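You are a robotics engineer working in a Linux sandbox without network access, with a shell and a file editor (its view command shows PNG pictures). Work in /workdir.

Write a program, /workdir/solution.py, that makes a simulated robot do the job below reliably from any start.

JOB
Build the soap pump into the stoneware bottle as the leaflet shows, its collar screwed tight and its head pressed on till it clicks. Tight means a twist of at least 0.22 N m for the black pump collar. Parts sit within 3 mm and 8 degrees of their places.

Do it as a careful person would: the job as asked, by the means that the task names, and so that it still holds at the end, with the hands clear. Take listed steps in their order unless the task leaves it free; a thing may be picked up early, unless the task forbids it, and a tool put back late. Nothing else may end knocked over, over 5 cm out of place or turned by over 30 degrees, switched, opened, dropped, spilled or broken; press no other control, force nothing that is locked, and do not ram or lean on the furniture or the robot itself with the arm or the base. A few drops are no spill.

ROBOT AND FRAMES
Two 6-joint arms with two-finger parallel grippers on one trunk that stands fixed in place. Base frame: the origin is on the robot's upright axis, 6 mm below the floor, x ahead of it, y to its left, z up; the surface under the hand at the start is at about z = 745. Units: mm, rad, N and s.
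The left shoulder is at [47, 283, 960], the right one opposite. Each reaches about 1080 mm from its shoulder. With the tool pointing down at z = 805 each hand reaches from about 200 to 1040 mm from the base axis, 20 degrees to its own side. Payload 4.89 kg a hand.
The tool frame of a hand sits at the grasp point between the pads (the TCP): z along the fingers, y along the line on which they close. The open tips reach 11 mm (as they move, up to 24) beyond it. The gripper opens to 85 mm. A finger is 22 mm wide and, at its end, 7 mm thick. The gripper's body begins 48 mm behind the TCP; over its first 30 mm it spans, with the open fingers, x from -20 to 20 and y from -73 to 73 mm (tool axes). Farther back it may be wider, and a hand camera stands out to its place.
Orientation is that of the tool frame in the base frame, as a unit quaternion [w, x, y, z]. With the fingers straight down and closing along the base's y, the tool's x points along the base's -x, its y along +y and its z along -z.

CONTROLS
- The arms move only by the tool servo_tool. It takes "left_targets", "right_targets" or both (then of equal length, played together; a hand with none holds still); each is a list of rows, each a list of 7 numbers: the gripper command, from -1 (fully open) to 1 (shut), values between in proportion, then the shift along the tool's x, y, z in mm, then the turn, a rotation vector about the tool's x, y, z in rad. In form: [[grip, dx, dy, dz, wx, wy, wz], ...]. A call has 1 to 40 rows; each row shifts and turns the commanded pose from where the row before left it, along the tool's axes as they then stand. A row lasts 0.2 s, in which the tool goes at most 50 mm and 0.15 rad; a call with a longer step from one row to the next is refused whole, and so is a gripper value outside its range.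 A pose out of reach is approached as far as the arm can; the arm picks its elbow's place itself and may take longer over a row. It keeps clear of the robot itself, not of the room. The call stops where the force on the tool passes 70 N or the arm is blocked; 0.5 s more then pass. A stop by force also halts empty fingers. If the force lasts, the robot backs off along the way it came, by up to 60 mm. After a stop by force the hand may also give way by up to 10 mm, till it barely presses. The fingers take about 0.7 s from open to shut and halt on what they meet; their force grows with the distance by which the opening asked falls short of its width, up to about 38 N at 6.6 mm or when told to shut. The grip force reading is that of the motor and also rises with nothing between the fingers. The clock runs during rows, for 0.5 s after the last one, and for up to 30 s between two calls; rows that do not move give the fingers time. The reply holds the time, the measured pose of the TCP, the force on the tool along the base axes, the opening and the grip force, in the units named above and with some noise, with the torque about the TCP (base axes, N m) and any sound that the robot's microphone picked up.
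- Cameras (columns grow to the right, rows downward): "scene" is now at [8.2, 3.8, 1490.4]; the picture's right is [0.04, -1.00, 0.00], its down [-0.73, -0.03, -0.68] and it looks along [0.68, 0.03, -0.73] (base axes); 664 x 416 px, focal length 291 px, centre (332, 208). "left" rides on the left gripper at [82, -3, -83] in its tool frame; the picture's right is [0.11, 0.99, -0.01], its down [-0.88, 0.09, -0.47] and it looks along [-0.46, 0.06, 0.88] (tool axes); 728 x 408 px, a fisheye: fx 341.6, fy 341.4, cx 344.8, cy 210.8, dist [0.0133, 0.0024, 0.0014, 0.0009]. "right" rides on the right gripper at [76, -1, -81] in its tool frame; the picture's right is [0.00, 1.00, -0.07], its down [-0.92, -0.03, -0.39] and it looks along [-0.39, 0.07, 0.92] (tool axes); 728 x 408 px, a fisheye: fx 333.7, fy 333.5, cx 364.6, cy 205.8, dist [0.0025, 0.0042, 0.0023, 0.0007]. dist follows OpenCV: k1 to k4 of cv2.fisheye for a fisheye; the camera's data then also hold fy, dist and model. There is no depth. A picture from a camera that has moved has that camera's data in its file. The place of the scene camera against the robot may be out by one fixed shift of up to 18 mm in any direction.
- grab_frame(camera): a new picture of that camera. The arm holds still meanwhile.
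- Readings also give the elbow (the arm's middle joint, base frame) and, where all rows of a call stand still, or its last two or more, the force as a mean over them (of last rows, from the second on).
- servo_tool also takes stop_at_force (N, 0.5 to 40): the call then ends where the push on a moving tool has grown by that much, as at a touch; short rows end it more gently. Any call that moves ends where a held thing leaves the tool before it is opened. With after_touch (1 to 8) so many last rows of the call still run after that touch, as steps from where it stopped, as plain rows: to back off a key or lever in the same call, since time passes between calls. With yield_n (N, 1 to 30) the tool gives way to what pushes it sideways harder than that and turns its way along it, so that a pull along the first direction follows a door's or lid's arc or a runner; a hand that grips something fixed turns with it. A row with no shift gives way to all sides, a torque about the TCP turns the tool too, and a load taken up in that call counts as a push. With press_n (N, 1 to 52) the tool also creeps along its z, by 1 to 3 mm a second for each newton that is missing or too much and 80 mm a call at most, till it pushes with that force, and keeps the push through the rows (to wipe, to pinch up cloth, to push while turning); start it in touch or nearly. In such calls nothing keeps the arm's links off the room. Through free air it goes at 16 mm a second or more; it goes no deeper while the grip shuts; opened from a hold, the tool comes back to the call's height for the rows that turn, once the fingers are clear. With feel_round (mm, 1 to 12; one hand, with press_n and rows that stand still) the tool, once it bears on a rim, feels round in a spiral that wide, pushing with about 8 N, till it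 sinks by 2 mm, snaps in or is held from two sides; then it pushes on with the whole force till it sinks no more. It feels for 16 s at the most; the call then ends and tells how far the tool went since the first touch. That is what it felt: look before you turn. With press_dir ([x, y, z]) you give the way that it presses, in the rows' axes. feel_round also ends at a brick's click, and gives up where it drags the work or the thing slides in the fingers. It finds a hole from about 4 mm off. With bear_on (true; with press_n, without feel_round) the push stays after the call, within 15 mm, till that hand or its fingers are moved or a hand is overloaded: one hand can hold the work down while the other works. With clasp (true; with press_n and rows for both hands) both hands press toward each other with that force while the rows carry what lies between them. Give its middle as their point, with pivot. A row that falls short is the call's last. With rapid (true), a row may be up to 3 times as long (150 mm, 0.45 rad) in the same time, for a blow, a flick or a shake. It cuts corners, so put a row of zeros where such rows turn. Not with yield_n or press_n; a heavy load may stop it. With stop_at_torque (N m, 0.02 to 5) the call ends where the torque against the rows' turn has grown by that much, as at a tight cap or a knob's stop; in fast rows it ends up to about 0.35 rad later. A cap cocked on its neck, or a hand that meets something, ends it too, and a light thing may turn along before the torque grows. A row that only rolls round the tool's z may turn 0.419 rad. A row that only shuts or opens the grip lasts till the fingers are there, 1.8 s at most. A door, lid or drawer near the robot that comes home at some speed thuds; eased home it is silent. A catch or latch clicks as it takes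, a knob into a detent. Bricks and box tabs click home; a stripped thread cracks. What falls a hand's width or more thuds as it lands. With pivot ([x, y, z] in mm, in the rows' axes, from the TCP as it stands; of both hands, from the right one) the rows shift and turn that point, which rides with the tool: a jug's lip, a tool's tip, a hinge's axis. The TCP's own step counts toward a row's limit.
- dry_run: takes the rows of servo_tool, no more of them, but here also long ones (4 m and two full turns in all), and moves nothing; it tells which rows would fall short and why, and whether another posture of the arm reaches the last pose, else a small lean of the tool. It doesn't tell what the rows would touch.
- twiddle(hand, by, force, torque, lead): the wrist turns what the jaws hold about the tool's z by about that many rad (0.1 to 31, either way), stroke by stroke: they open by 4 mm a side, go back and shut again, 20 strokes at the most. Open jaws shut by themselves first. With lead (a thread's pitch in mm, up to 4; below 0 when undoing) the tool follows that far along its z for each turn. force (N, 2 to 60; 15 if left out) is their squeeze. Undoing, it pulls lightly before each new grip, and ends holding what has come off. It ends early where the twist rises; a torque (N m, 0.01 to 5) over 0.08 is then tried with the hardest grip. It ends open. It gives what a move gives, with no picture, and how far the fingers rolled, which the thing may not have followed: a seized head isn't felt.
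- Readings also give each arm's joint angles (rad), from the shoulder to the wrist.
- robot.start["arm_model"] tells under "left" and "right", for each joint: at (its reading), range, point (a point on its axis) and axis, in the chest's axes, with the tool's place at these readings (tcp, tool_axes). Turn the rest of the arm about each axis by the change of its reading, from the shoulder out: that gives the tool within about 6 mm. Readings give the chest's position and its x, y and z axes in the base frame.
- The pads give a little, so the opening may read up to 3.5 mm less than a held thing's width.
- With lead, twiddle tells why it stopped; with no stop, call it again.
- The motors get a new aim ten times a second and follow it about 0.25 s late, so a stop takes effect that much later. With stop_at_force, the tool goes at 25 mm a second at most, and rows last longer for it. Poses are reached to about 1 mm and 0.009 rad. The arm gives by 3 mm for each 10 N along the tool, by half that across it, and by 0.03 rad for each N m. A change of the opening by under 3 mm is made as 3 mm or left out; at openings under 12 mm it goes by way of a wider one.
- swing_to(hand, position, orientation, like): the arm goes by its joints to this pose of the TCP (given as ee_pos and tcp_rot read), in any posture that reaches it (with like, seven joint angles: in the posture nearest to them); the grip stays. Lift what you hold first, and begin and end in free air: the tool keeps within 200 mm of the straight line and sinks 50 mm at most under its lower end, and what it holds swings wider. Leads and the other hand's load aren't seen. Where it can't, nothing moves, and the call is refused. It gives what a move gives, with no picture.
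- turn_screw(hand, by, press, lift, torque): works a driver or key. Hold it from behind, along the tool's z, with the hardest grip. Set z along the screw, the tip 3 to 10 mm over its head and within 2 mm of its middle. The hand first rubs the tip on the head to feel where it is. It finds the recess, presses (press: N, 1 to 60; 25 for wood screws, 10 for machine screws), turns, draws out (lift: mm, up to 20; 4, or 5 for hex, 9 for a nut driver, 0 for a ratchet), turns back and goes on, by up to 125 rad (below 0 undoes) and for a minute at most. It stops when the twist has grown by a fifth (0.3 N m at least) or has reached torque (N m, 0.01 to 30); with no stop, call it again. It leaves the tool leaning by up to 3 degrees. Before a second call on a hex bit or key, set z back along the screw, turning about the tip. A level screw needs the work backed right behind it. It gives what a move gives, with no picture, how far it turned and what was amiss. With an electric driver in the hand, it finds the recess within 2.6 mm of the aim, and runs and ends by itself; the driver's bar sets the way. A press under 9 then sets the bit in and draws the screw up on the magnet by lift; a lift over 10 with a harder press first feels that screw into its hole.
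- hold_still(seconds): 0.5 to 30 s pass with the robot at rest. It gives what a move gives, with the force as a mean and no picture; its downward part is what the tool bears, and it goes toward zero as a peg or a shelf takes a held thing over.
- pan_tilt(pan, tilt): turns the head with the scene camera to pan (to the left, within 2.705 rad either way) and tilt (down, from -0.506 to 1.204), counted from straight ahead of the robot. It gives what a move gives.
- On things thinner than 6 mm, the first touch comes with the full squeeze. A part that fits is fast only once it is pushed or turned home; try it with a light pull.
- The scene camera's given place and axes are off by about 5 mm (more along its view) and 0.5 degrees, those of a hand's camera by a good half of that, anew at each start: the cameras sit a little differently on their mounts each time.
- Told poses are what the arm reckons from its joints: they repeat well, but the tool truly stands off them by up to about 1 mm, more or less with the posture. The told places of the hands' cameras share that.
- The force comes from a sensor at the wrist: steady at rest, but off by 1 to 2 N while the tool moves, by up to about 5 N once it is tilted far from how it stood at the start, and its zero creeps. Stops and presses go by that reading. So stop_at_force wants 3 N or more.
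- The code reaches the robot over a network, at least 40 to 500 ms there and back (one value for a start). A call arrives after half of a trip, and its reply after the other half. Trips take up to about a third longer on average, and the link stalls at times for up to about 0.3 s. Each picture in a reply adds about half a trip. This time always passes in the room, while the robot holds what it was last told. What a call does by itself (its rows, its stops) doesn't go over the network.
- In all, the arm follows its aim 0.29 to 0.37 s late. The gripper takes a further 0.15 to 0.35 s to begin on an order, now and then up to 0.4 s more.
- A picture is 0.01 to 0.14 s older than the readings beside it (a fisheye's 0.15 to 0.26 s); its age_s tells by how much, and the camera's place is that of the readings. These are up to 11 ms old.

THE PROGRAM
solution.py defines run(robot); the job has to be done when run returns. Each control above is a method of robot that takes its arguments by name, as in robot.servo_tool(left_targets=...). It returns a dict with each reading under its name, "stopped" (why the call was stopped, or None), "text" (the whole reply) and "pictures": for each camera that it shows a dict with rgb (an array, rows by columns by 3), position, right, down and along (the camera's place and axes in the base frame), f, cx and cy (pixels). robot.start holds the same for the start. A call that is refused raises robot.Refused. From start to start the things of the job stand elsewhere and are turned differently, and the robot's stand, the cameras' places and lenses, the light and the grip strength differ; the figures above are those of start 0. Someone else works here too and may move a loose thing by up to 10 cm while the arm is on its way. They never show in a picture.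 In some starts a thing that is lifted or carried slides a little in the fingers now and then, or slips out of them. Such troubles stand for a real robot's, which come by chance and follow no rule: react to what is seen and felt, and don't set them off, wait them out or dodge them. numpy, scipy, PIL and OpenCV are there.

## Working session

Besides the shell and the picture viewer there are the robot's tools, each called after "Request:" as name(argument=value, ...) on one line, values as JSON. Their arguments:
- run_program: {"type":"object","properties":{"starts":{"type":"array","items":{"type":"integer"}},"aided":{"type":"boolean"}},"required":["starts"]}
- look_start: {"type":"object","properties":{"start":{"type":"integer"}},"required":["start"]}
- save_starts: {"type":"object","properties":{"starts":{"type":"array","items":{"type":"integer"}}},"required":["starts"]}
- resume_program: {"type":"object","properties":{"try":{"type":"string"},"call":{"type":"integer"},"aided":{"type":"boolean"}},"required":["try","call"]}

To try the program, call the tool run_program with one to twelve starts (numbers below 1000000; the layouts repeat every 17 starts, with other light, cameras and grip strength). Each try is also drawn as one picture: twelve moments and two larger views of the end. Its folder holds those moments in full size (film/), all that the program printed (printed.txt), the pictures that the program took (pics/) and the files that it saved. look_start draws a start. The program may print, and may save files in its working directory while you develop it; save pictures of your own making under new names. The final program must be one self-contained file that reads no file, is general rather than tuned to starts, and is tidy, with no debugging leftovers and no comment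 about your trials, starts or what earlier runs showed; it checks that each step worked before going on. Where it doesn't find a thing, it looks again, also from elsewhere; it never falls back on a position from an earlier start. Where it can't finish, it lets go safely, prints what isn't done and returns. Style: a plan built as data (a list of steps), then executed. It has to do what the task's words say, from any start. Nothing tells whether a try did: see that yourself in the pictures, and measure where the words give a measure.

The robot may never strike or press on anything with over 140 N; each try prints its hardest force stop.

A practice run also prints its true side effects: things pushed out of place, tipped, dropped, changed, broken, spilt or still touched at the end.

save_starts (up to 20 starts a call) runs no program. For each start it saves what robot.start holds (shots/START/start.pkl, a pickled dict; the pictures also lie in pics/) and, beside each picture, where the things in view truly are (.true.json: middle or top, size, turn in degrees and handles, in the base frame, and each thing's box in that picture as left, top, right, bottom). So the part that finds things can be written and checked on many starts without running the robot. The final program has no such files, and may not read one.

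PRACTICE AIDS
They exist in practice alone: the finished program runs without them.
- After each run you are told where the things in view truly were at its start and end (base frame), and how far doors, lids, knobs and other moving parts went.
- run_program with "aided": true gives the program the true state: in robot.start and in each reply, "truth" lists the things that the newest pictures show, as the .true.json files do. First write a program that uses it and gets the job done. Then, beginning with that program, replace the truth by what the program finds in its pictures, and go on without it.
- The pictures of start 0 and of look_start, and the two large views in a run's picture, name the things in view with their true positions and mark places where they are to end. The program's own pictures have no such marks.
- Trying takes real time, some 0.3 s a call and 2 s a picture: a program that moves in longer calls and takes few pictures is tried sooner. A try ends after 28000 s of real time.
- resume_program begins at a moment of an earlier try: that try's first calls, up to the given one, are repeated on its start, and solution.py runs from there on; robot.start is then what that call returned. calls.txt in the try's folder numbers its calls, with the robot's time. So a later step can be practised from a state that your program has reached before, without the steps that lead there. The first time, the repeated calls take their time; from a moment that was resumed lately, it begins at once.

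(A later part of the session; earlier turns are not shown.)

View /workdir/dev/sc0.png

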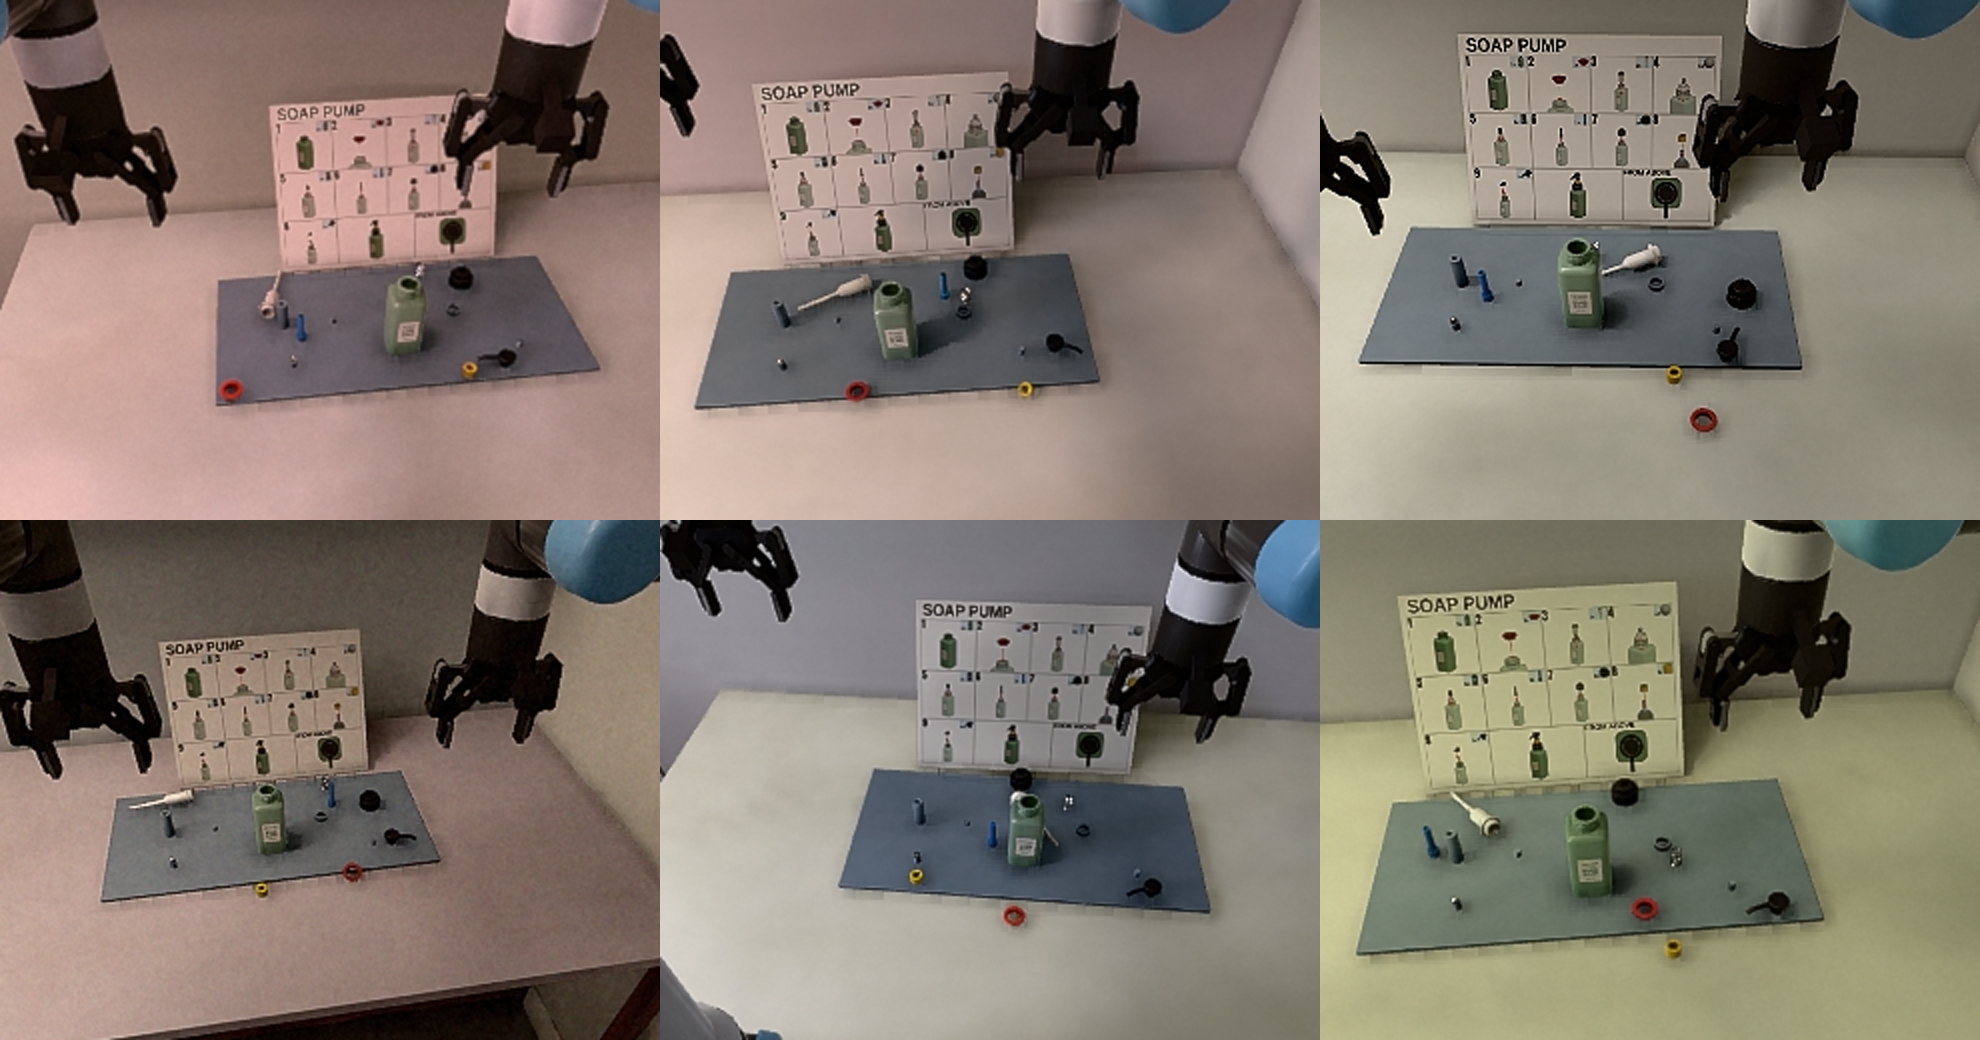

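Request:
look_start(start=4)

```text
t: 0.0
left_ee_pos: [617.4, 404.4, 1142.3]
left_tcp_rot: [0.0, 0.0, 1.0, 0.0]
left_ft_force: [0.0, 0.2, -0.5]
left_wrist_torque: [-0.04, 0.01, 0.0]
left_width: 85.2
left_finger_force: 0.1
left_joint angles: [-0.215, 0.115, 0.0, 1.449, 1.566, 1.571, -0.215]
left_elbow: [109.2, 424.0, 1382.0]
right_ee_pos: [546.2, -125.8, 1070.1]
right_tcp_rot: [-0.001, 0.0, 1.0, 0.0]
right_ft_force: [0.1, -0.2, 0.2]
right_wrist_torque: [0.03, 0.02, 0.0]
right_width: 85.2
right_finger_force: 0.1
right_joint angles: [0.305, 0.157, 0.0, 1.587, 1.744, 1.569, 0.305]
right_elbow: [121.0, -393.0, 1380.0]
chest position: [-0.3, -0.1, 960.1]
chest axes: [[1.0, 0.0002, 0.0], [-0.0002, 1.0, 0.0], [0.0, 0.0, 1.0]]
head pan, tilt: [0.129, 0.901]
pictures: runs/002_start4/pics/000_scene.png, runs/002_start4/pics/000_right.png, runs/002_start4/pics/000_left.png
```

```bash
cd /workdir && cat > dev/lib0.py <<'EOF'
import numpy as np, cv2, pickle, json
from scipy.spatial.transform import Rotation as Rot

def quat_to_mat(q):
    return Rot.from_quat([q[1], q[2], q[3], q[0]]).as_matrix()
def mat_to_quat(R):
    x, y, z, w = Rot.from_matrix(R).as_quat(); return [float(w), float(x), float(y), float(z)]
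def rot(axis, a):
    axis = np.asarray(axis, float); return Rot.from_rotvec(axis/np.linalg.norm(axis)*a).as_matrix()
X, Y, Z = np.eye(3)
DOWN = np.diag([-1., 1., -1.])
def down(yaw=0., pitch=0.):
    return rot(Z, yaw) @ rot(Y, -pitch) @ DOWN

class Arm:
    def __init__(s, robot, side):
        s.robot, s.side = robot, side
        s.grip = float(np.clip(1 - 2*robot.start[side+'_width']/85, -1, 1))
        s.take(robot.start)
    def take(s, r):
        s.r = r
        s.p = np.array(r[s.side+'_ee_pos'], float); s.R = quat_to_mat(r[s.side+'_tcp_rot'])
        s.f = np.array(r[s.side+'_ft_force'], float); s.w = r[s.side+'_width']
        return r
    def servo(s, rows, **k):
        return s.take(s.robot.servo_tool(**{s.side+'_targets': [[float(v) for v in r] for r in rows]}, **k))
    def rows(s, p, R, step=45., turn=0.14):
        R = s.R if R is None else R
        d = np.asarray(p, float) - s.p
        w = Rot.from_matrix(s.R.T @ R).as_rotvec()
        n = int(max(1, np.ceil(np.linalg.norm(d)/step), np.ceil(np.linalg.norm(w)/turn)))
        out = []
        for i in range(n):
            Ri = s.R @ Rot.from_rotvec(w*i/n).as_matrix()
            out.append([s.grip, *(Ri.T @ d/n), *(w/n)])
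        return out
    def move(s, p, R=None, step=45., turn=0.14, **k):
        rows = s.rows(p, R, step, turn)
        for i in range(0, len(rows), 40):
            r = s.servo(rows[i:i+40], **k)
            if r['stopped']: print('STOP', r['stopped']); break
        return r
    def jaws(s, w, n=1):
        s.grip = float(np.clip(1 - 2*w/85, -1, 1))
        return s.servo([[s.grip,0,0,0,0,0,0]]*n)
    def look(s):
        return s.robot.grab_frame(camera=s.side)
    def mount(s, pic):
        C = np.array([pic['right'], pic['down'], pic['along']]).T
        s.cp = s.R.T @ (np.array(pic['position']) - s.p); s.cR = s.R.T @ C
EOF
cat dev/lib0.py > solution.py; cat >> solution.py <<'EOF'

def run(robot):
    L, Rr = Arm(robot,'left'), Arm(robot,'right')
    L.mount(robot.start['pictures']['left']); Rr.mount(robot.start['pictures']['right'])
    print(robot.start.get('truth'))
    r = Rr.move([500,-350,1100]); print(r['text']); print(r.keys(), r['pictures'].keys())
    # leaflet close-ups
    for (y,z,x) in [(53,1010,640),(190,1040,740),(53,1040,750),(-80,1040,760),(-80,950,730),(53,960,720),(190,950,710),(190,880,690),(-80,880,710)]:
        R = down(0.087, np.radians(55))
        cam = np.array([x,y,z])
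        r = L.move(cam - R @ L.cp, R)
        print(L.p, L.r['t'])
        g = L.look()
    print(g['text'], g.keys(), g.get('truth'))
EOF
```

```text
(no output)
```

Request:
run_program(starts=[4], aided=true)

```text
start 4: the program ran to its end; ended at 27 s after 19 calls; force stops 0; side effects: none; picture: runs/003_start4/film.png
truly, at the start (base frame, mm): red neck seal middle [453.0, 28.0, 754.0], turned -150.0 degrees; white pump chamber middle [653.0, 10.0, 768.0], turned 131.0 degrees; steel valve ball middle [539.0, 203.0, 775.0], turned -87.0 degrees; pump spring middle [704.0, -47.0, 772.0], turned -153.0 degrees; blue piston middle [593.0, 81.0, 786.0], turned -63.0 degrees; yellow lock sleeve middle [499.0, 195.0, 766.0], turned 148.0 degrees; black pump collar middle [753.0, 46.0, 772.0], turned 112.0 degrees; black pump head middle [521.0, -174.0, 769.0], turned -154.0 degrees; stoneware bottle middle [578.0, 24.0, 824.0], turned -87.0 degrees; pump parts board middle [630.0, 27.0, 781.0], turned -87.0 degrees; pump leaflet middle [891.0, 53.0, 882.0], turned -85.0 degrees
truly, at the end (base frame, mm): red neck seal middle [453.0, 28.0, 754.0], turned -150.0 degrees; white pump chamber middle [653.0, 10.0, 768.0], turned 131.0 degrees; steel valve ball middle [539.0, 203.0, 775.0], turned -87.0 degrees; pump spring middle [704.0, -47.0, 772.0], turned -153.0 degrees; yellow lock sleeve middle [499.0, 195.0, 766.0], turned 148.0 degrees; black pump collar middle [753.0, 46.0, 772.0], turned 112.0 degrees; black pump head middle [521.0, -174.0, 769.0], turned -154.0 degrees; pump leaflet middle [891.0, 53.0, 882.0], turned -85.0 degrees; pump parts board middle [630.0, 27.0, 781.0], turned -87.0 degrees; stoneware bottle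 middle [578.0, 24.0, 824.0], turned -87.0 degrees
3]
chest position: [-0.3, -0.1, 960.1]
chest axes: [[1.0, -0.0001, 0.0], [0.0001, 1.0, 0.0], [0.0, 0.0, 1.0]]
head pan, tilt: [0.129, 0.901]
dict_keys(['stopped', 'text', 't', 'left_ee_pos', 'left_tcp_rot', 'left_ft_force', 'left_wrist_torque', 'left_width', 'left_finger_force', 'left_joint angles', 'left_elbow', 'right_ee_pos', 'right_tcp_rot', 'right_ft_force', 'right_wrist_torque', 'right_width', 'right_finger_force', 'right_joint angles', 'right_elbow', "right joints allow a turn about the tool's z of", 'chest position', 'chest axes', 'head pan, tilt', 'truth', 'pictures']) dict_keys([])
[ 751.6   63.9 1027.6] 4.8
[ 852.8  200.3 1057.1] 7.1
[ 862.7   63.9 1057.6] 10.2
[ 870.9  -69.4 1057.8] 12.5
[842.6 -70.6 967.1] 15.4
[832.4  63.8 977.3] 17.6
[822.  200.3 967.8] 20.7
[802.5 200.5 898. ] 23.4
[823.9 -69.9 896.2] 26.4
taken dict_keys(['stopped', 'text', 'taken', 'truth', 'pictures']) [{'name': 'red neck seal', 'centre': [453.0, 28.0, 754.0], 'size': [34.0, 34.0, 9.0], 'yaw': -150.0, 'tilt': 0, 'foot_top_z': [750.0, 759.0]}, {'name': 'white pump chamber', 'centre': [653.0, 10.0, 768.0], 'size': [32.0, 32.0, 128.0], 'yaw': 131.0, 'tilt': 83, 'foot_top_z': [745.0, 791.0]}, {'name': 'steel valve ball', 'centre': [539.0, 203.0, 775.0], 'size': [10.0, 10.0, 10.0], 'yaw': -87.0, 'tilt': 0, 'foot_top_z': [770.0, 781.0]}, {'name': 'pump spring', 'centre': [704.0, -47.0, 772.0], 'size': [16.0, 15.0, 27.0], 'yaw': -153.0, 'tilt': 0, 'foot_top_z': [758.0, 785.0]}, {'name': 'blue piston', 'centre': [593.0, 81.0, 786.0], 'size': [16.0, 16.0, 55.0], 'yaw': -63.0, 'tilt': 0, 'foot_top_z': [758.0, 813.0]}, {'name': 'yellow lock sleeve', 'centre': [499.0, 195.0, 766.0], 'size': [20.0, 20.0, 15.0], 'yaw': 148.0, 'tilt': 0, 'foot_top_z':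 [758.0, 773.0]}, {'name': 'black pump collar', 'centre': [753.0, 46.0, 772.0], 'size': [43.0, 43.0, 28.0], 'yaw': 112.0, 'tilt': 0, 'foot_top_z': [758.0, 787.0]}, {'name': 'black pump head', 'centre': [521.0, -174.0, 769.0], 'size': [28.0, 61.0, 22.0], 'yaw': -154.0, 'tilt': 0, 'foot_top_z': [758.0, 781.0]}, {'name': 'pump leaflet', 'centre': [891.0, 53.0, 882.0], 'size': [420.0, 193.0, 265.0], 'yaw': -85.0, 'tilt': 0, 'foot_top_z': [750.0, 1015.0]}, {'name': 'pump parts board', 'centre': [630.0, 27.0, 781.0], 'size': [607.0, 285.0, 62.0], 'yaw': -87.0, 'tilt': 0, 'foot_top_z': [750.0, 811.0]}, {'name': 'stoneware bottle', 'centre': [578.0, 24.0, 824.0], 'size': [55.0, 55.0, 131.0], 'yaw': -87.0, 'tilt': 0, 'foot_top_z': [758.0, 889.0]}]
```

```bash
cd /workdir && ls -R runs/003_start4 | head -60; cat runs/003_start4/calls.txt | cut -c1-200; head -c 4000 runs/003_start4/printed.txt | tail -c 2200; cat > dev/mont.py <<'EOF'
import sys, cv2, numpy as np
# usage: mont.py out cols scale rot180 files...
out, cols, sc, r = sys.argv[1], int(sys.argv[2]), float(sys.argv[3]), int(sys.argv[4])
ims=[]
for f in sys.argv[5:]:
    im=cv2.imread(f)
    if r: im=im[::-1,::-1].copy()
    im=cv2.resize(im,None,fx=sc,fy=sc,interpolation=cv2.INTER_CUBIC if sc>=1 else cv2.INTER_AREA)
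    cv2.putText(im,'/'.join(f.split('/')[-3::2]),(3,14),0,0.5,(0,255,255),1)
    ims.append(im)
h=max(i.shape[0] for i in ims); w=max(i.shape[1] for i in ims)
ims=[cv2.copyMakeBorder(i,0,h-i.shape[0],0,w-i.shape[1],0) for i in ims]
while len(ims)%cols: ims.append(ims[0]*0)
cv2.imwrite(out,np.vstack([np.hstack(ims[i:i+cols]) for i in range(0,len(ims),cols)]))
EOF
python3 dev/mont.py dev/m.png 2 1.35 1 $(ls runs/003_start4/pics/*left.png | head -6)
```

```text
runs/003_start4:
calls.txt
film
film.png
pics
printed.txt
solution.py

runs/003_start4/film:
00_0s.png
01_5s.png
02_5s.png
03_10s.png
04_10s.png
05_15s.png
06_15s.png
07_21s.png
08_21s.png
09_26s.png
10_26s.png
11_27s.png

runs/003_start4/pics:
000_left.json
000_left.png
000_right.json
000_right.png
000_scene.json
000_scene.png
003_left.json
003_left.png
006_left.json
006_left.png
009_left.json
009_left.png
011_left.json
011_left.png
014_left.json
014_left.png
016_left.json
016_left.png
019_left.json
019_left.png
021_left.json
021_left.png
024_left.json
024_left.png
1 2.0 s servo_tool
2 4.8 s servo_tool
3 5.2 s grab_frame
4 7.1 s servo_tool
5 7.5 s grab_frame
6 10.2 s servo_tool
7 10.6 s grab_frame
8 12.5 s servo_tool
9 12.9 s grab_frame
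10 15.4 s servo_tool
11 15.8 s grab_frame
12 17.6 s servo_tool
13 17.9 s grab_frame
14 20.7 s servo_tool
15 21.1 s grab_frame
16 23.4 s servo_tool
17 23.8 s grab_frame
18 26.4 s servo_tool
19 26.7 s grab_frame
angles: [-0.215, 0.115, 0.0, 1.45, 1.566, 1.571, -0.215]
left_elbow: [109.2, 424.0, 1382.0]
right_ee_pos: [499.2, -350.1, 1100.1]
right_tcp_rot: [0.0, 0.0, 1.0, 0.003]
right_ft_force: [0.5, -0.2, -0.3]
right_wrist_torque: [0.04, 0.08, -0.01]
right_width: 85.2
right_finger_force: 0.0
right_joint angles: [-0.152, -0.157, 0.0, 1.824, 1.667, 1.566, -0.152]
right_elbow: [-5.0, -403.2, 1380.1]
right joints allow a turn about the tool's z of: [3.142, -2.793]
chest position: [-0.3, -0.1, 960.1]
chest axes: [[1.0, -0.0001, 0.0], [0.0001, 1.0, 0.0], [0.0, 0.0, 1.0]]
head pan, tilt: [0.129, 0.901]
dict_keys(['stopped', 'text', 't', 'left_ee_pos', 'left_tcp_rot', 'left_ft_force', 'left_wrist_torque', 'left_width', 'left_finger_force', 'left_joint angles', 'left_elbow', 'right_ee_pos', 'right_tcp_rot', 'right_ft_force', 'right_wrist_torque', 'right_width', 'right_finger_force', 'right_joint angles', 'right_elbow', "right joints allow a turn about the tool's z of", 'chest position', 'chest axes', 'head pan, tilt', 'truth', 'pictures']) dict_keys([])
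[ 751.6   63.9 1027.6] 4.8
[ 852.8  200.3 1057.1] 7.1
[ 862.7   63.9 1057.6] 10.2
[ 870.9  -69.4 1057.8] 12.5
[842.6 -70.6 967.1] 15.4
[832.4  63.8 977.3] 17.6
[822.  200.3 967.8] 20.7
[802.5 200.5 898. ] 23.4
[823.9 -69.9 896.2] 26.4
taken dict_keys(['stopped', 'text', 'taken', 'truth', 'pictures']) [{'name': 'red neck seal', 'centre': [453.0, 28.0, 754.0], 'size': [34.0, 34.0, 9.0], 'yaw': -150.0, 'tilt': 0, 'foot_top_z': [750.0, 759.0]}, {'name': 'white pump chamber', 'centre': [653.0, 10.0, 768.0], 'size': [32.0, 32.0, 128.0], 'yaw': 131.0, 'tilt': 83, 'foot_top_z': [745.0, 791.0]}, {'name': 'steel valve ball', 'centre': [539.0, 203.0, 775.0], 'size': [10.0, 10.0, 10.0], 'yaw': -87.0, 'tilt': 0, 'foot_top_z': [770.0, 781.0]}, {'name': 'pump spring', 'centre': [704.0, -47.0, 772.0], 'size': [16.0, 15.0, 27.0], 'yaw': -153.0, 'tilt': 0, 'foot_top_z': [758.0, 785.0]}, {'name': 'blue piston', 'centre': [593.0, 81.0, 786.0], 'size': [16.0, 16.0, 55.0], 'yaw': -63.0, 'tilt': 0, 'foot_top_z': [758.0, 813.0]}, {'name': 'yellow lock sleeve', 'centre': [499.0, 195.0, 766.0], 'size': [20.0, 20.0, 15.0], 'yaw': 148.0, 'tilt': 0, 'foot_top
```

View /workdir/dev/m.png

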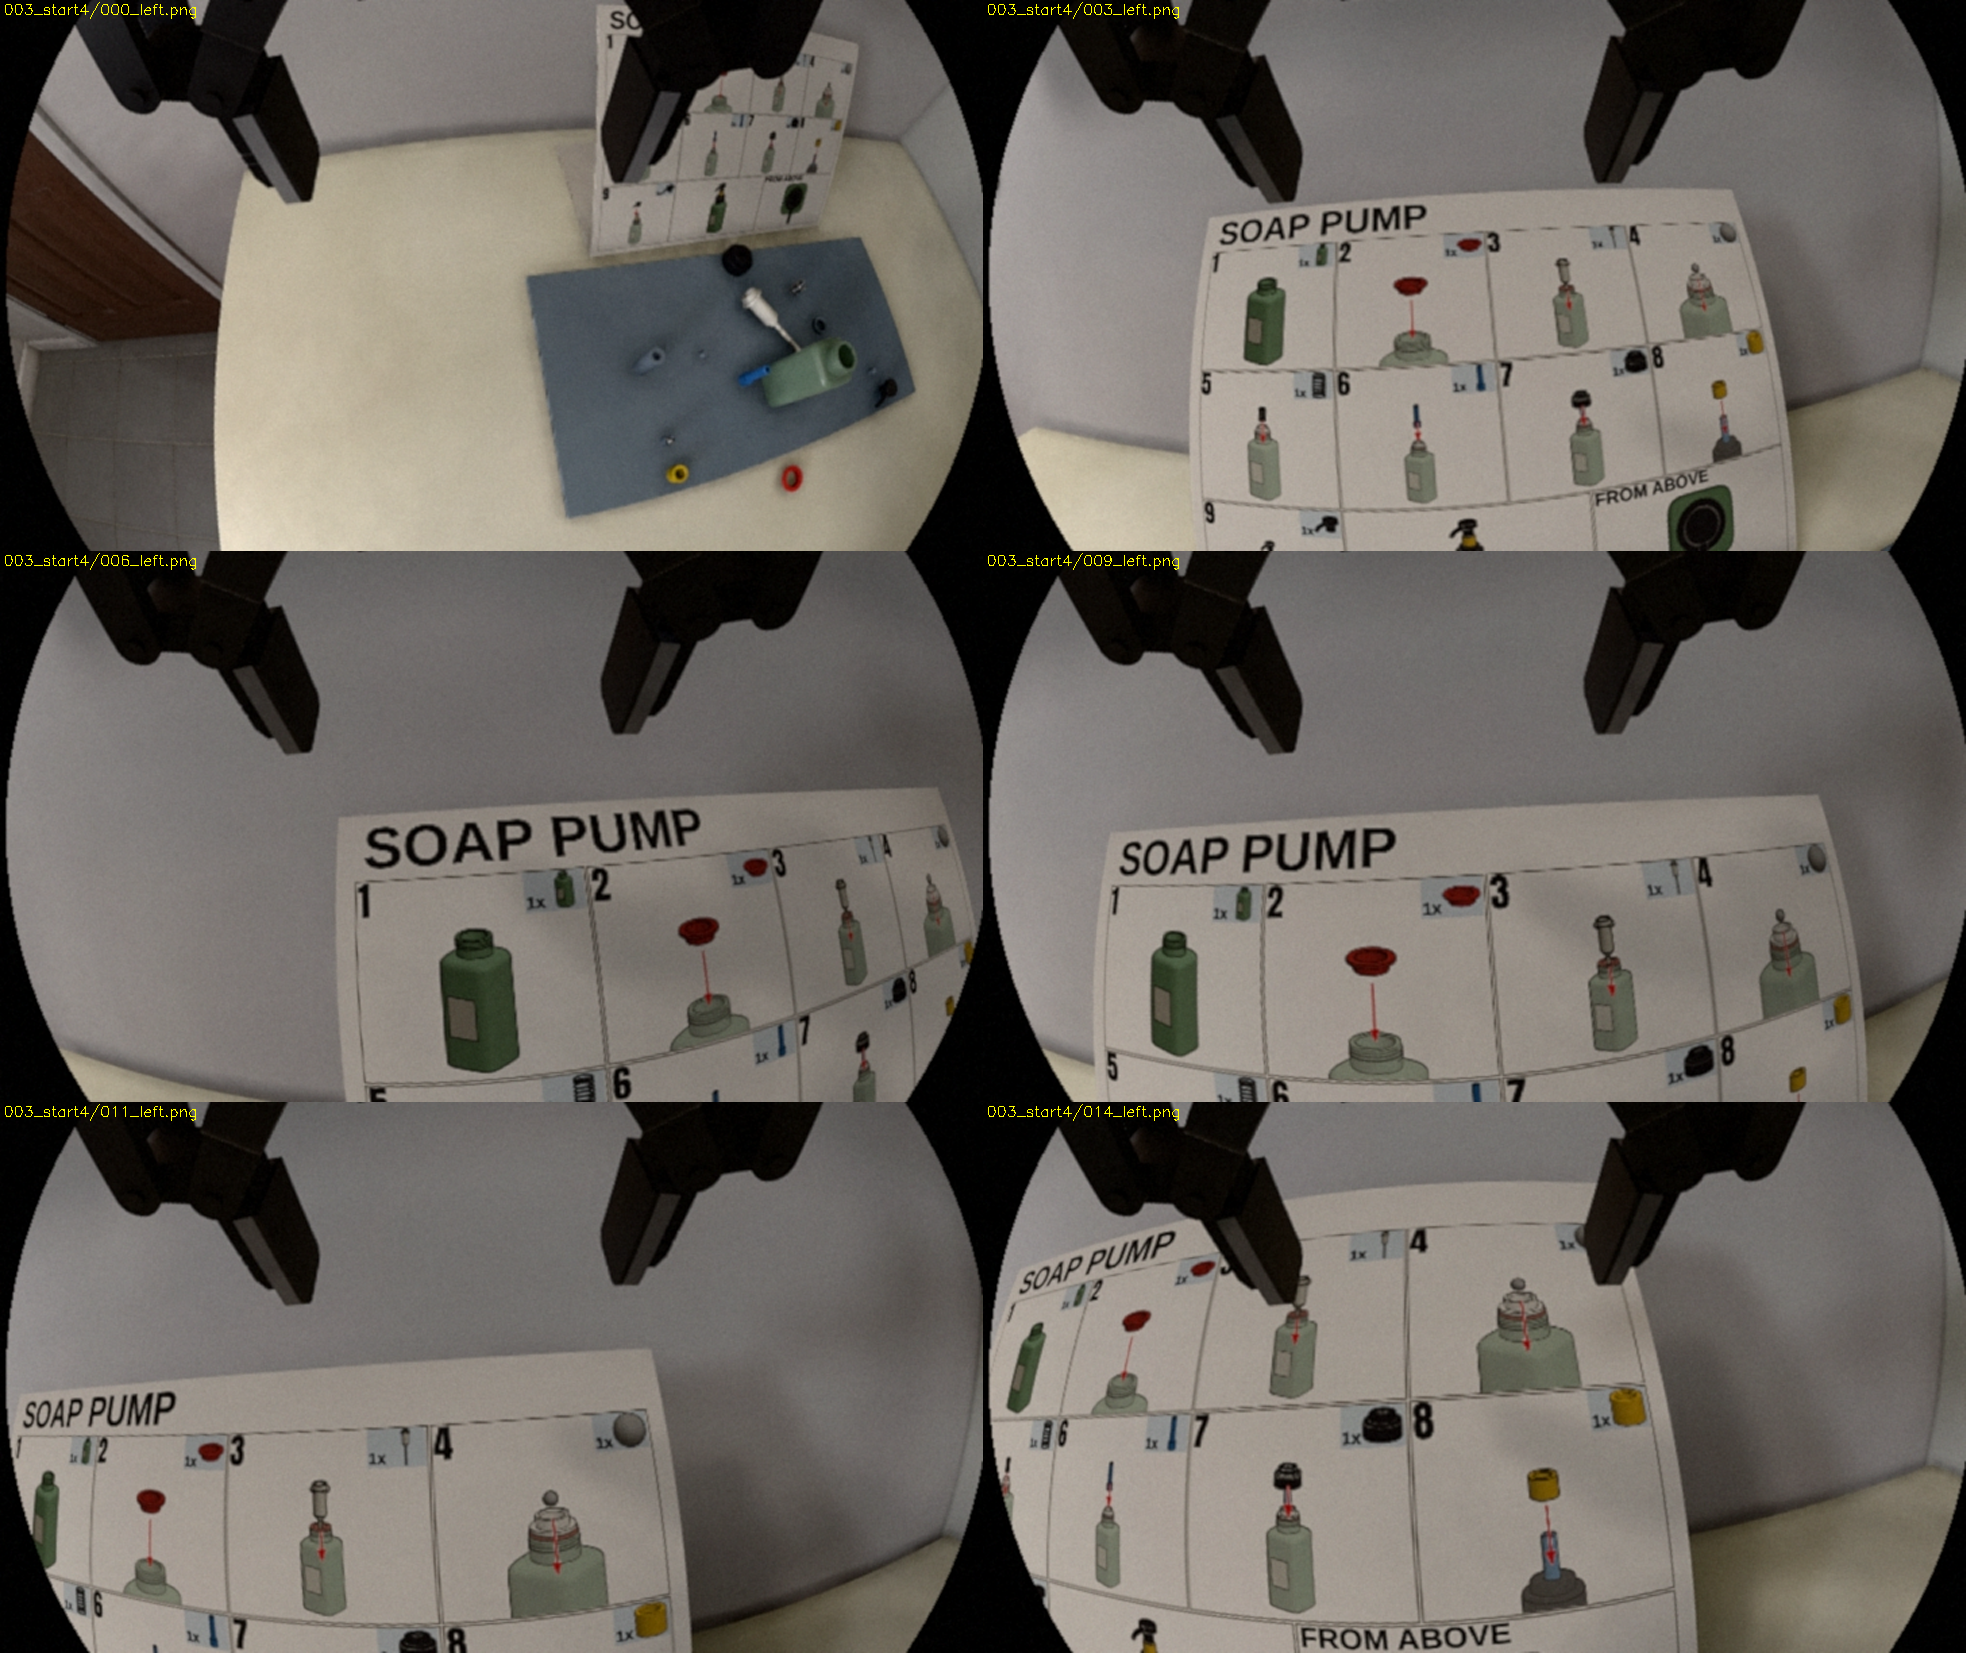

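View /workdir/runs/003_start4/film.png

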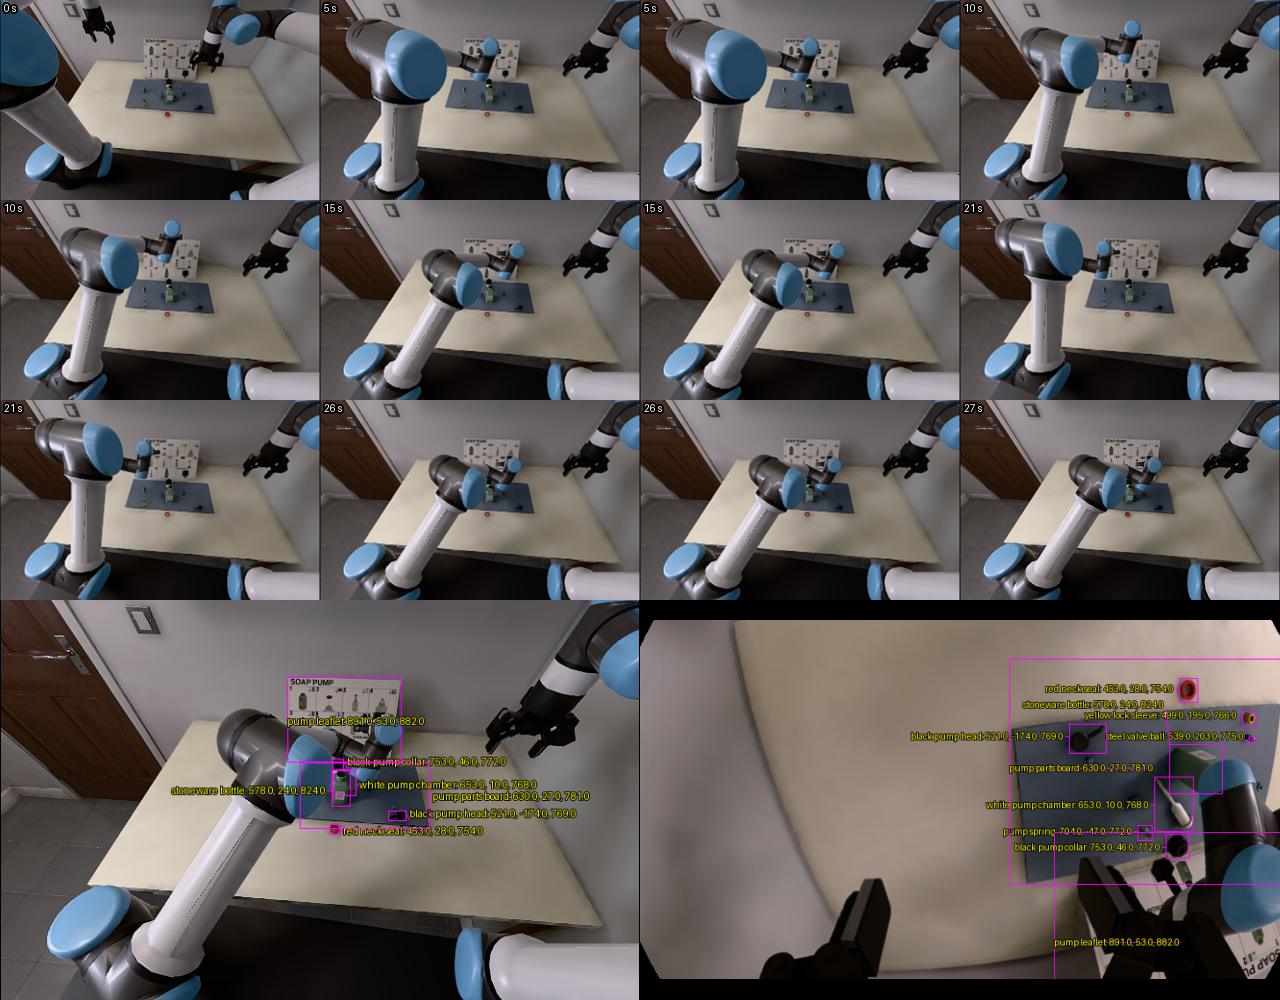

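```bash
cd /workdir && python3 dev/mont.py dev/m.png 2 1.35 1 runs/003_start4/pics/0{16,19,21,24}_left.png
```

```text
(no output)
```

View /workdir/dev/m.png

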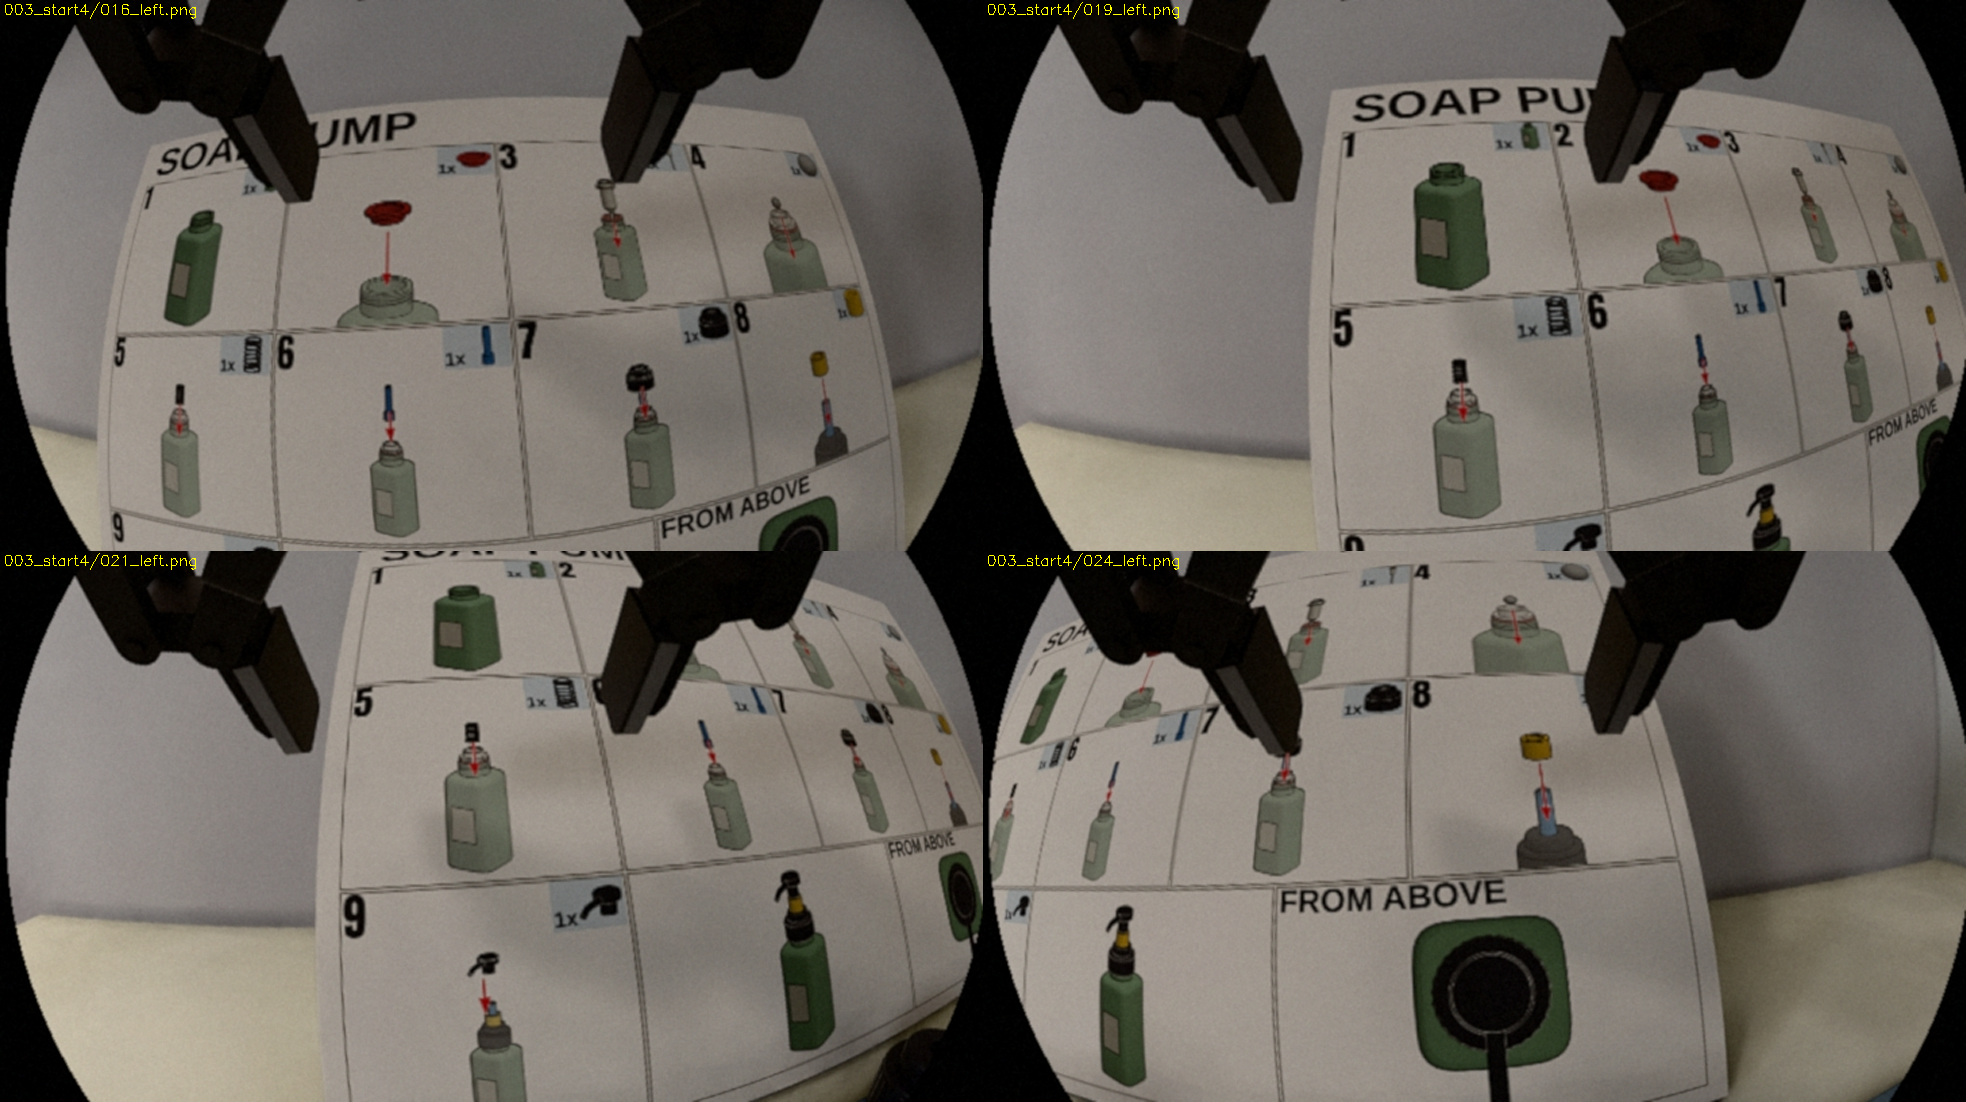

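Request:
save_starts(starts=[17,18,19,20,21,22,23,24,25,26,27,28,29,30,31,32,33,34,35,36])

```text
shots/17: start.pkl, pics/000_scene.true.json, pics/000_right.true.json, pics/000_left.true.json
shots/18: start.pkl, pics/000_scene.true.json, pics/000_right.true.json, pics/000_left.true.json
shots/19: start.pkl, pics/000_scene.true.json, pics/000_right.true.json, pics/000_left.true.json
shots/20: start.pkl, pics/000_scene.true.json, pics/000_right.true.json, pics/000_left.true.json
shots/21: start.pkl, pics/000_scene.true.json, pics/000_right.true.json, pics/000_left.true.json
shots/22: start.pkl, pics/000_scene.true.json, pics/000_right.true.json, pics/000_left.true.json
shots/23: start.pkl, pics/000_scene.true.json, pics/000_right.true.json, pics/000_left.true.json
shots/24: start.pkl, pics/000_scene.true.json, pics/000_right.true.json, pics/000_left.true.json
shots/25: start.pkl, pics/000_scene.true.json, pics/000_right.true.json, pics/000_left.true.json
shots/26: start.pkl, pics/000_scene.true.json, pics/000_right.true.json, pics/000_left.true.json
shots/27: start.pkl, pics/000_scene.true.json, pics/000_right.true.json, pics/000_left.true.json
shots/28: start.pkl, pics/000_scene.true.json, pics/000_right.true.json, pics/000_left.true.json
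shots/29: start.pkl, pics/000_scene.true.json, pics/000_right.true.json, pics/000_left.true.json
shots/30: start.pkl, pics/000_scene.true.json, pics/000_right.true.json, pics/000_left.true.json
shots/31: start.pkl, pics/000_scene.true.json, pics/000_right.true.json, pics/000_left.true.json
shots/32: start.pkl, pics/000_scene.true.json, pics/000_right.true.json, pics/000_left.true.json
shots/33: start.pkl, pics/000_scene.true.json, pics/000_right.true.json, pics/000_left.true.json
shots/34: start.pkl, pics/000_scene.true.json, pics/000_right.true.json, pics/000_left.true.json
shots/35: start.pkl, pics/000_scene.true.json, pics/000_right.true.json, pics/000_left.true.json
shots/36: start.pkl, pics/000_scene.true.json, pics/000_right.true.json, pics/000_left.true.json
```

Request:
save_starts(starts=[37,38,39,40,41,42,43,44,45,46,47,48,49,50,51,52,53,54,55,56])

```text
shots/37: start.pkl, pics/000_scene.true.json, pics/000_right.true.json, pics/000_left.true.json
shots/38: start.pkl, pics/000_scene.true.json, pics/000_right.true.json, pics/000_left.true.json
shots/39: start.pkl, pics/000_scene.true.json, pics/000_right.true.json, pics/000_left.true.json
shots/40: start.pkl, pics/000_scene.true.json, pics/000_right.true.json, pics/000_left.true.json
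shots/41: start.pkl, pics/000_scene.true.json, pics/000_right.true.json, pics/000_left.true.json
shots/42: start.pkl, pics/000_scene.true.json, pics/000_right.true.json, pics/000_left.true.json
shots/43: start.pkl, pics/000_scene.true.json, pics/000_right.true.json, pics/000_left.true.json
shots/44: start.pkl, pics/000_scene.true.json, pics/000_right.true.json, pics/000_left.true.json
shots/45: start.pkl, pics/000_scene.true.json, pics/000_right.true.json, pics/000_left.true.json
shots/46: start.pkl, pics/000_scene.true.json, pics/000_right.true.json, pics/000_left.true.json
shots/47: start.pkl, pics/000_scene.true.json, pics/000_right.true.json, pics/000_left.true.json
shots/48: start.pkl, pics/000_scene.true.json, pics/000_right.true.json, pics/000_left.true.json
shots/49: start.pkl, pics/000_scene.true.json, pics/000_right.true.json, pics/000_left.true.json
shots/50: start.pkl, pics/000_scene.true.json, pics/000_right.true.json, pics/000_left.true.json
shots/51: start.pkl, pics/000_scene.true.json, pics/000_right.true.json, pics/000_left.true.json
shots/52: start.pkl, pics/000_scene.true.json, pics/000_right.true.json, pics/000_left.true.json
shots/53: start.pkl, pics/000_scene.true.json, pics/000_right.true.json, pics/000_left.true.json
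shots/54: start.pkl, pics/000_scene.true.json, pics/000_right.true.json, pics/000_left.true.json
shots/55: start.pkl, pics/000_scene.true.json, pics/000_right.true.json, pics/000_left.true.json
shots/56: start.pkl, pics/000_scene.true.json, pics/000_right.true.json, pics/000_left.true.json
```

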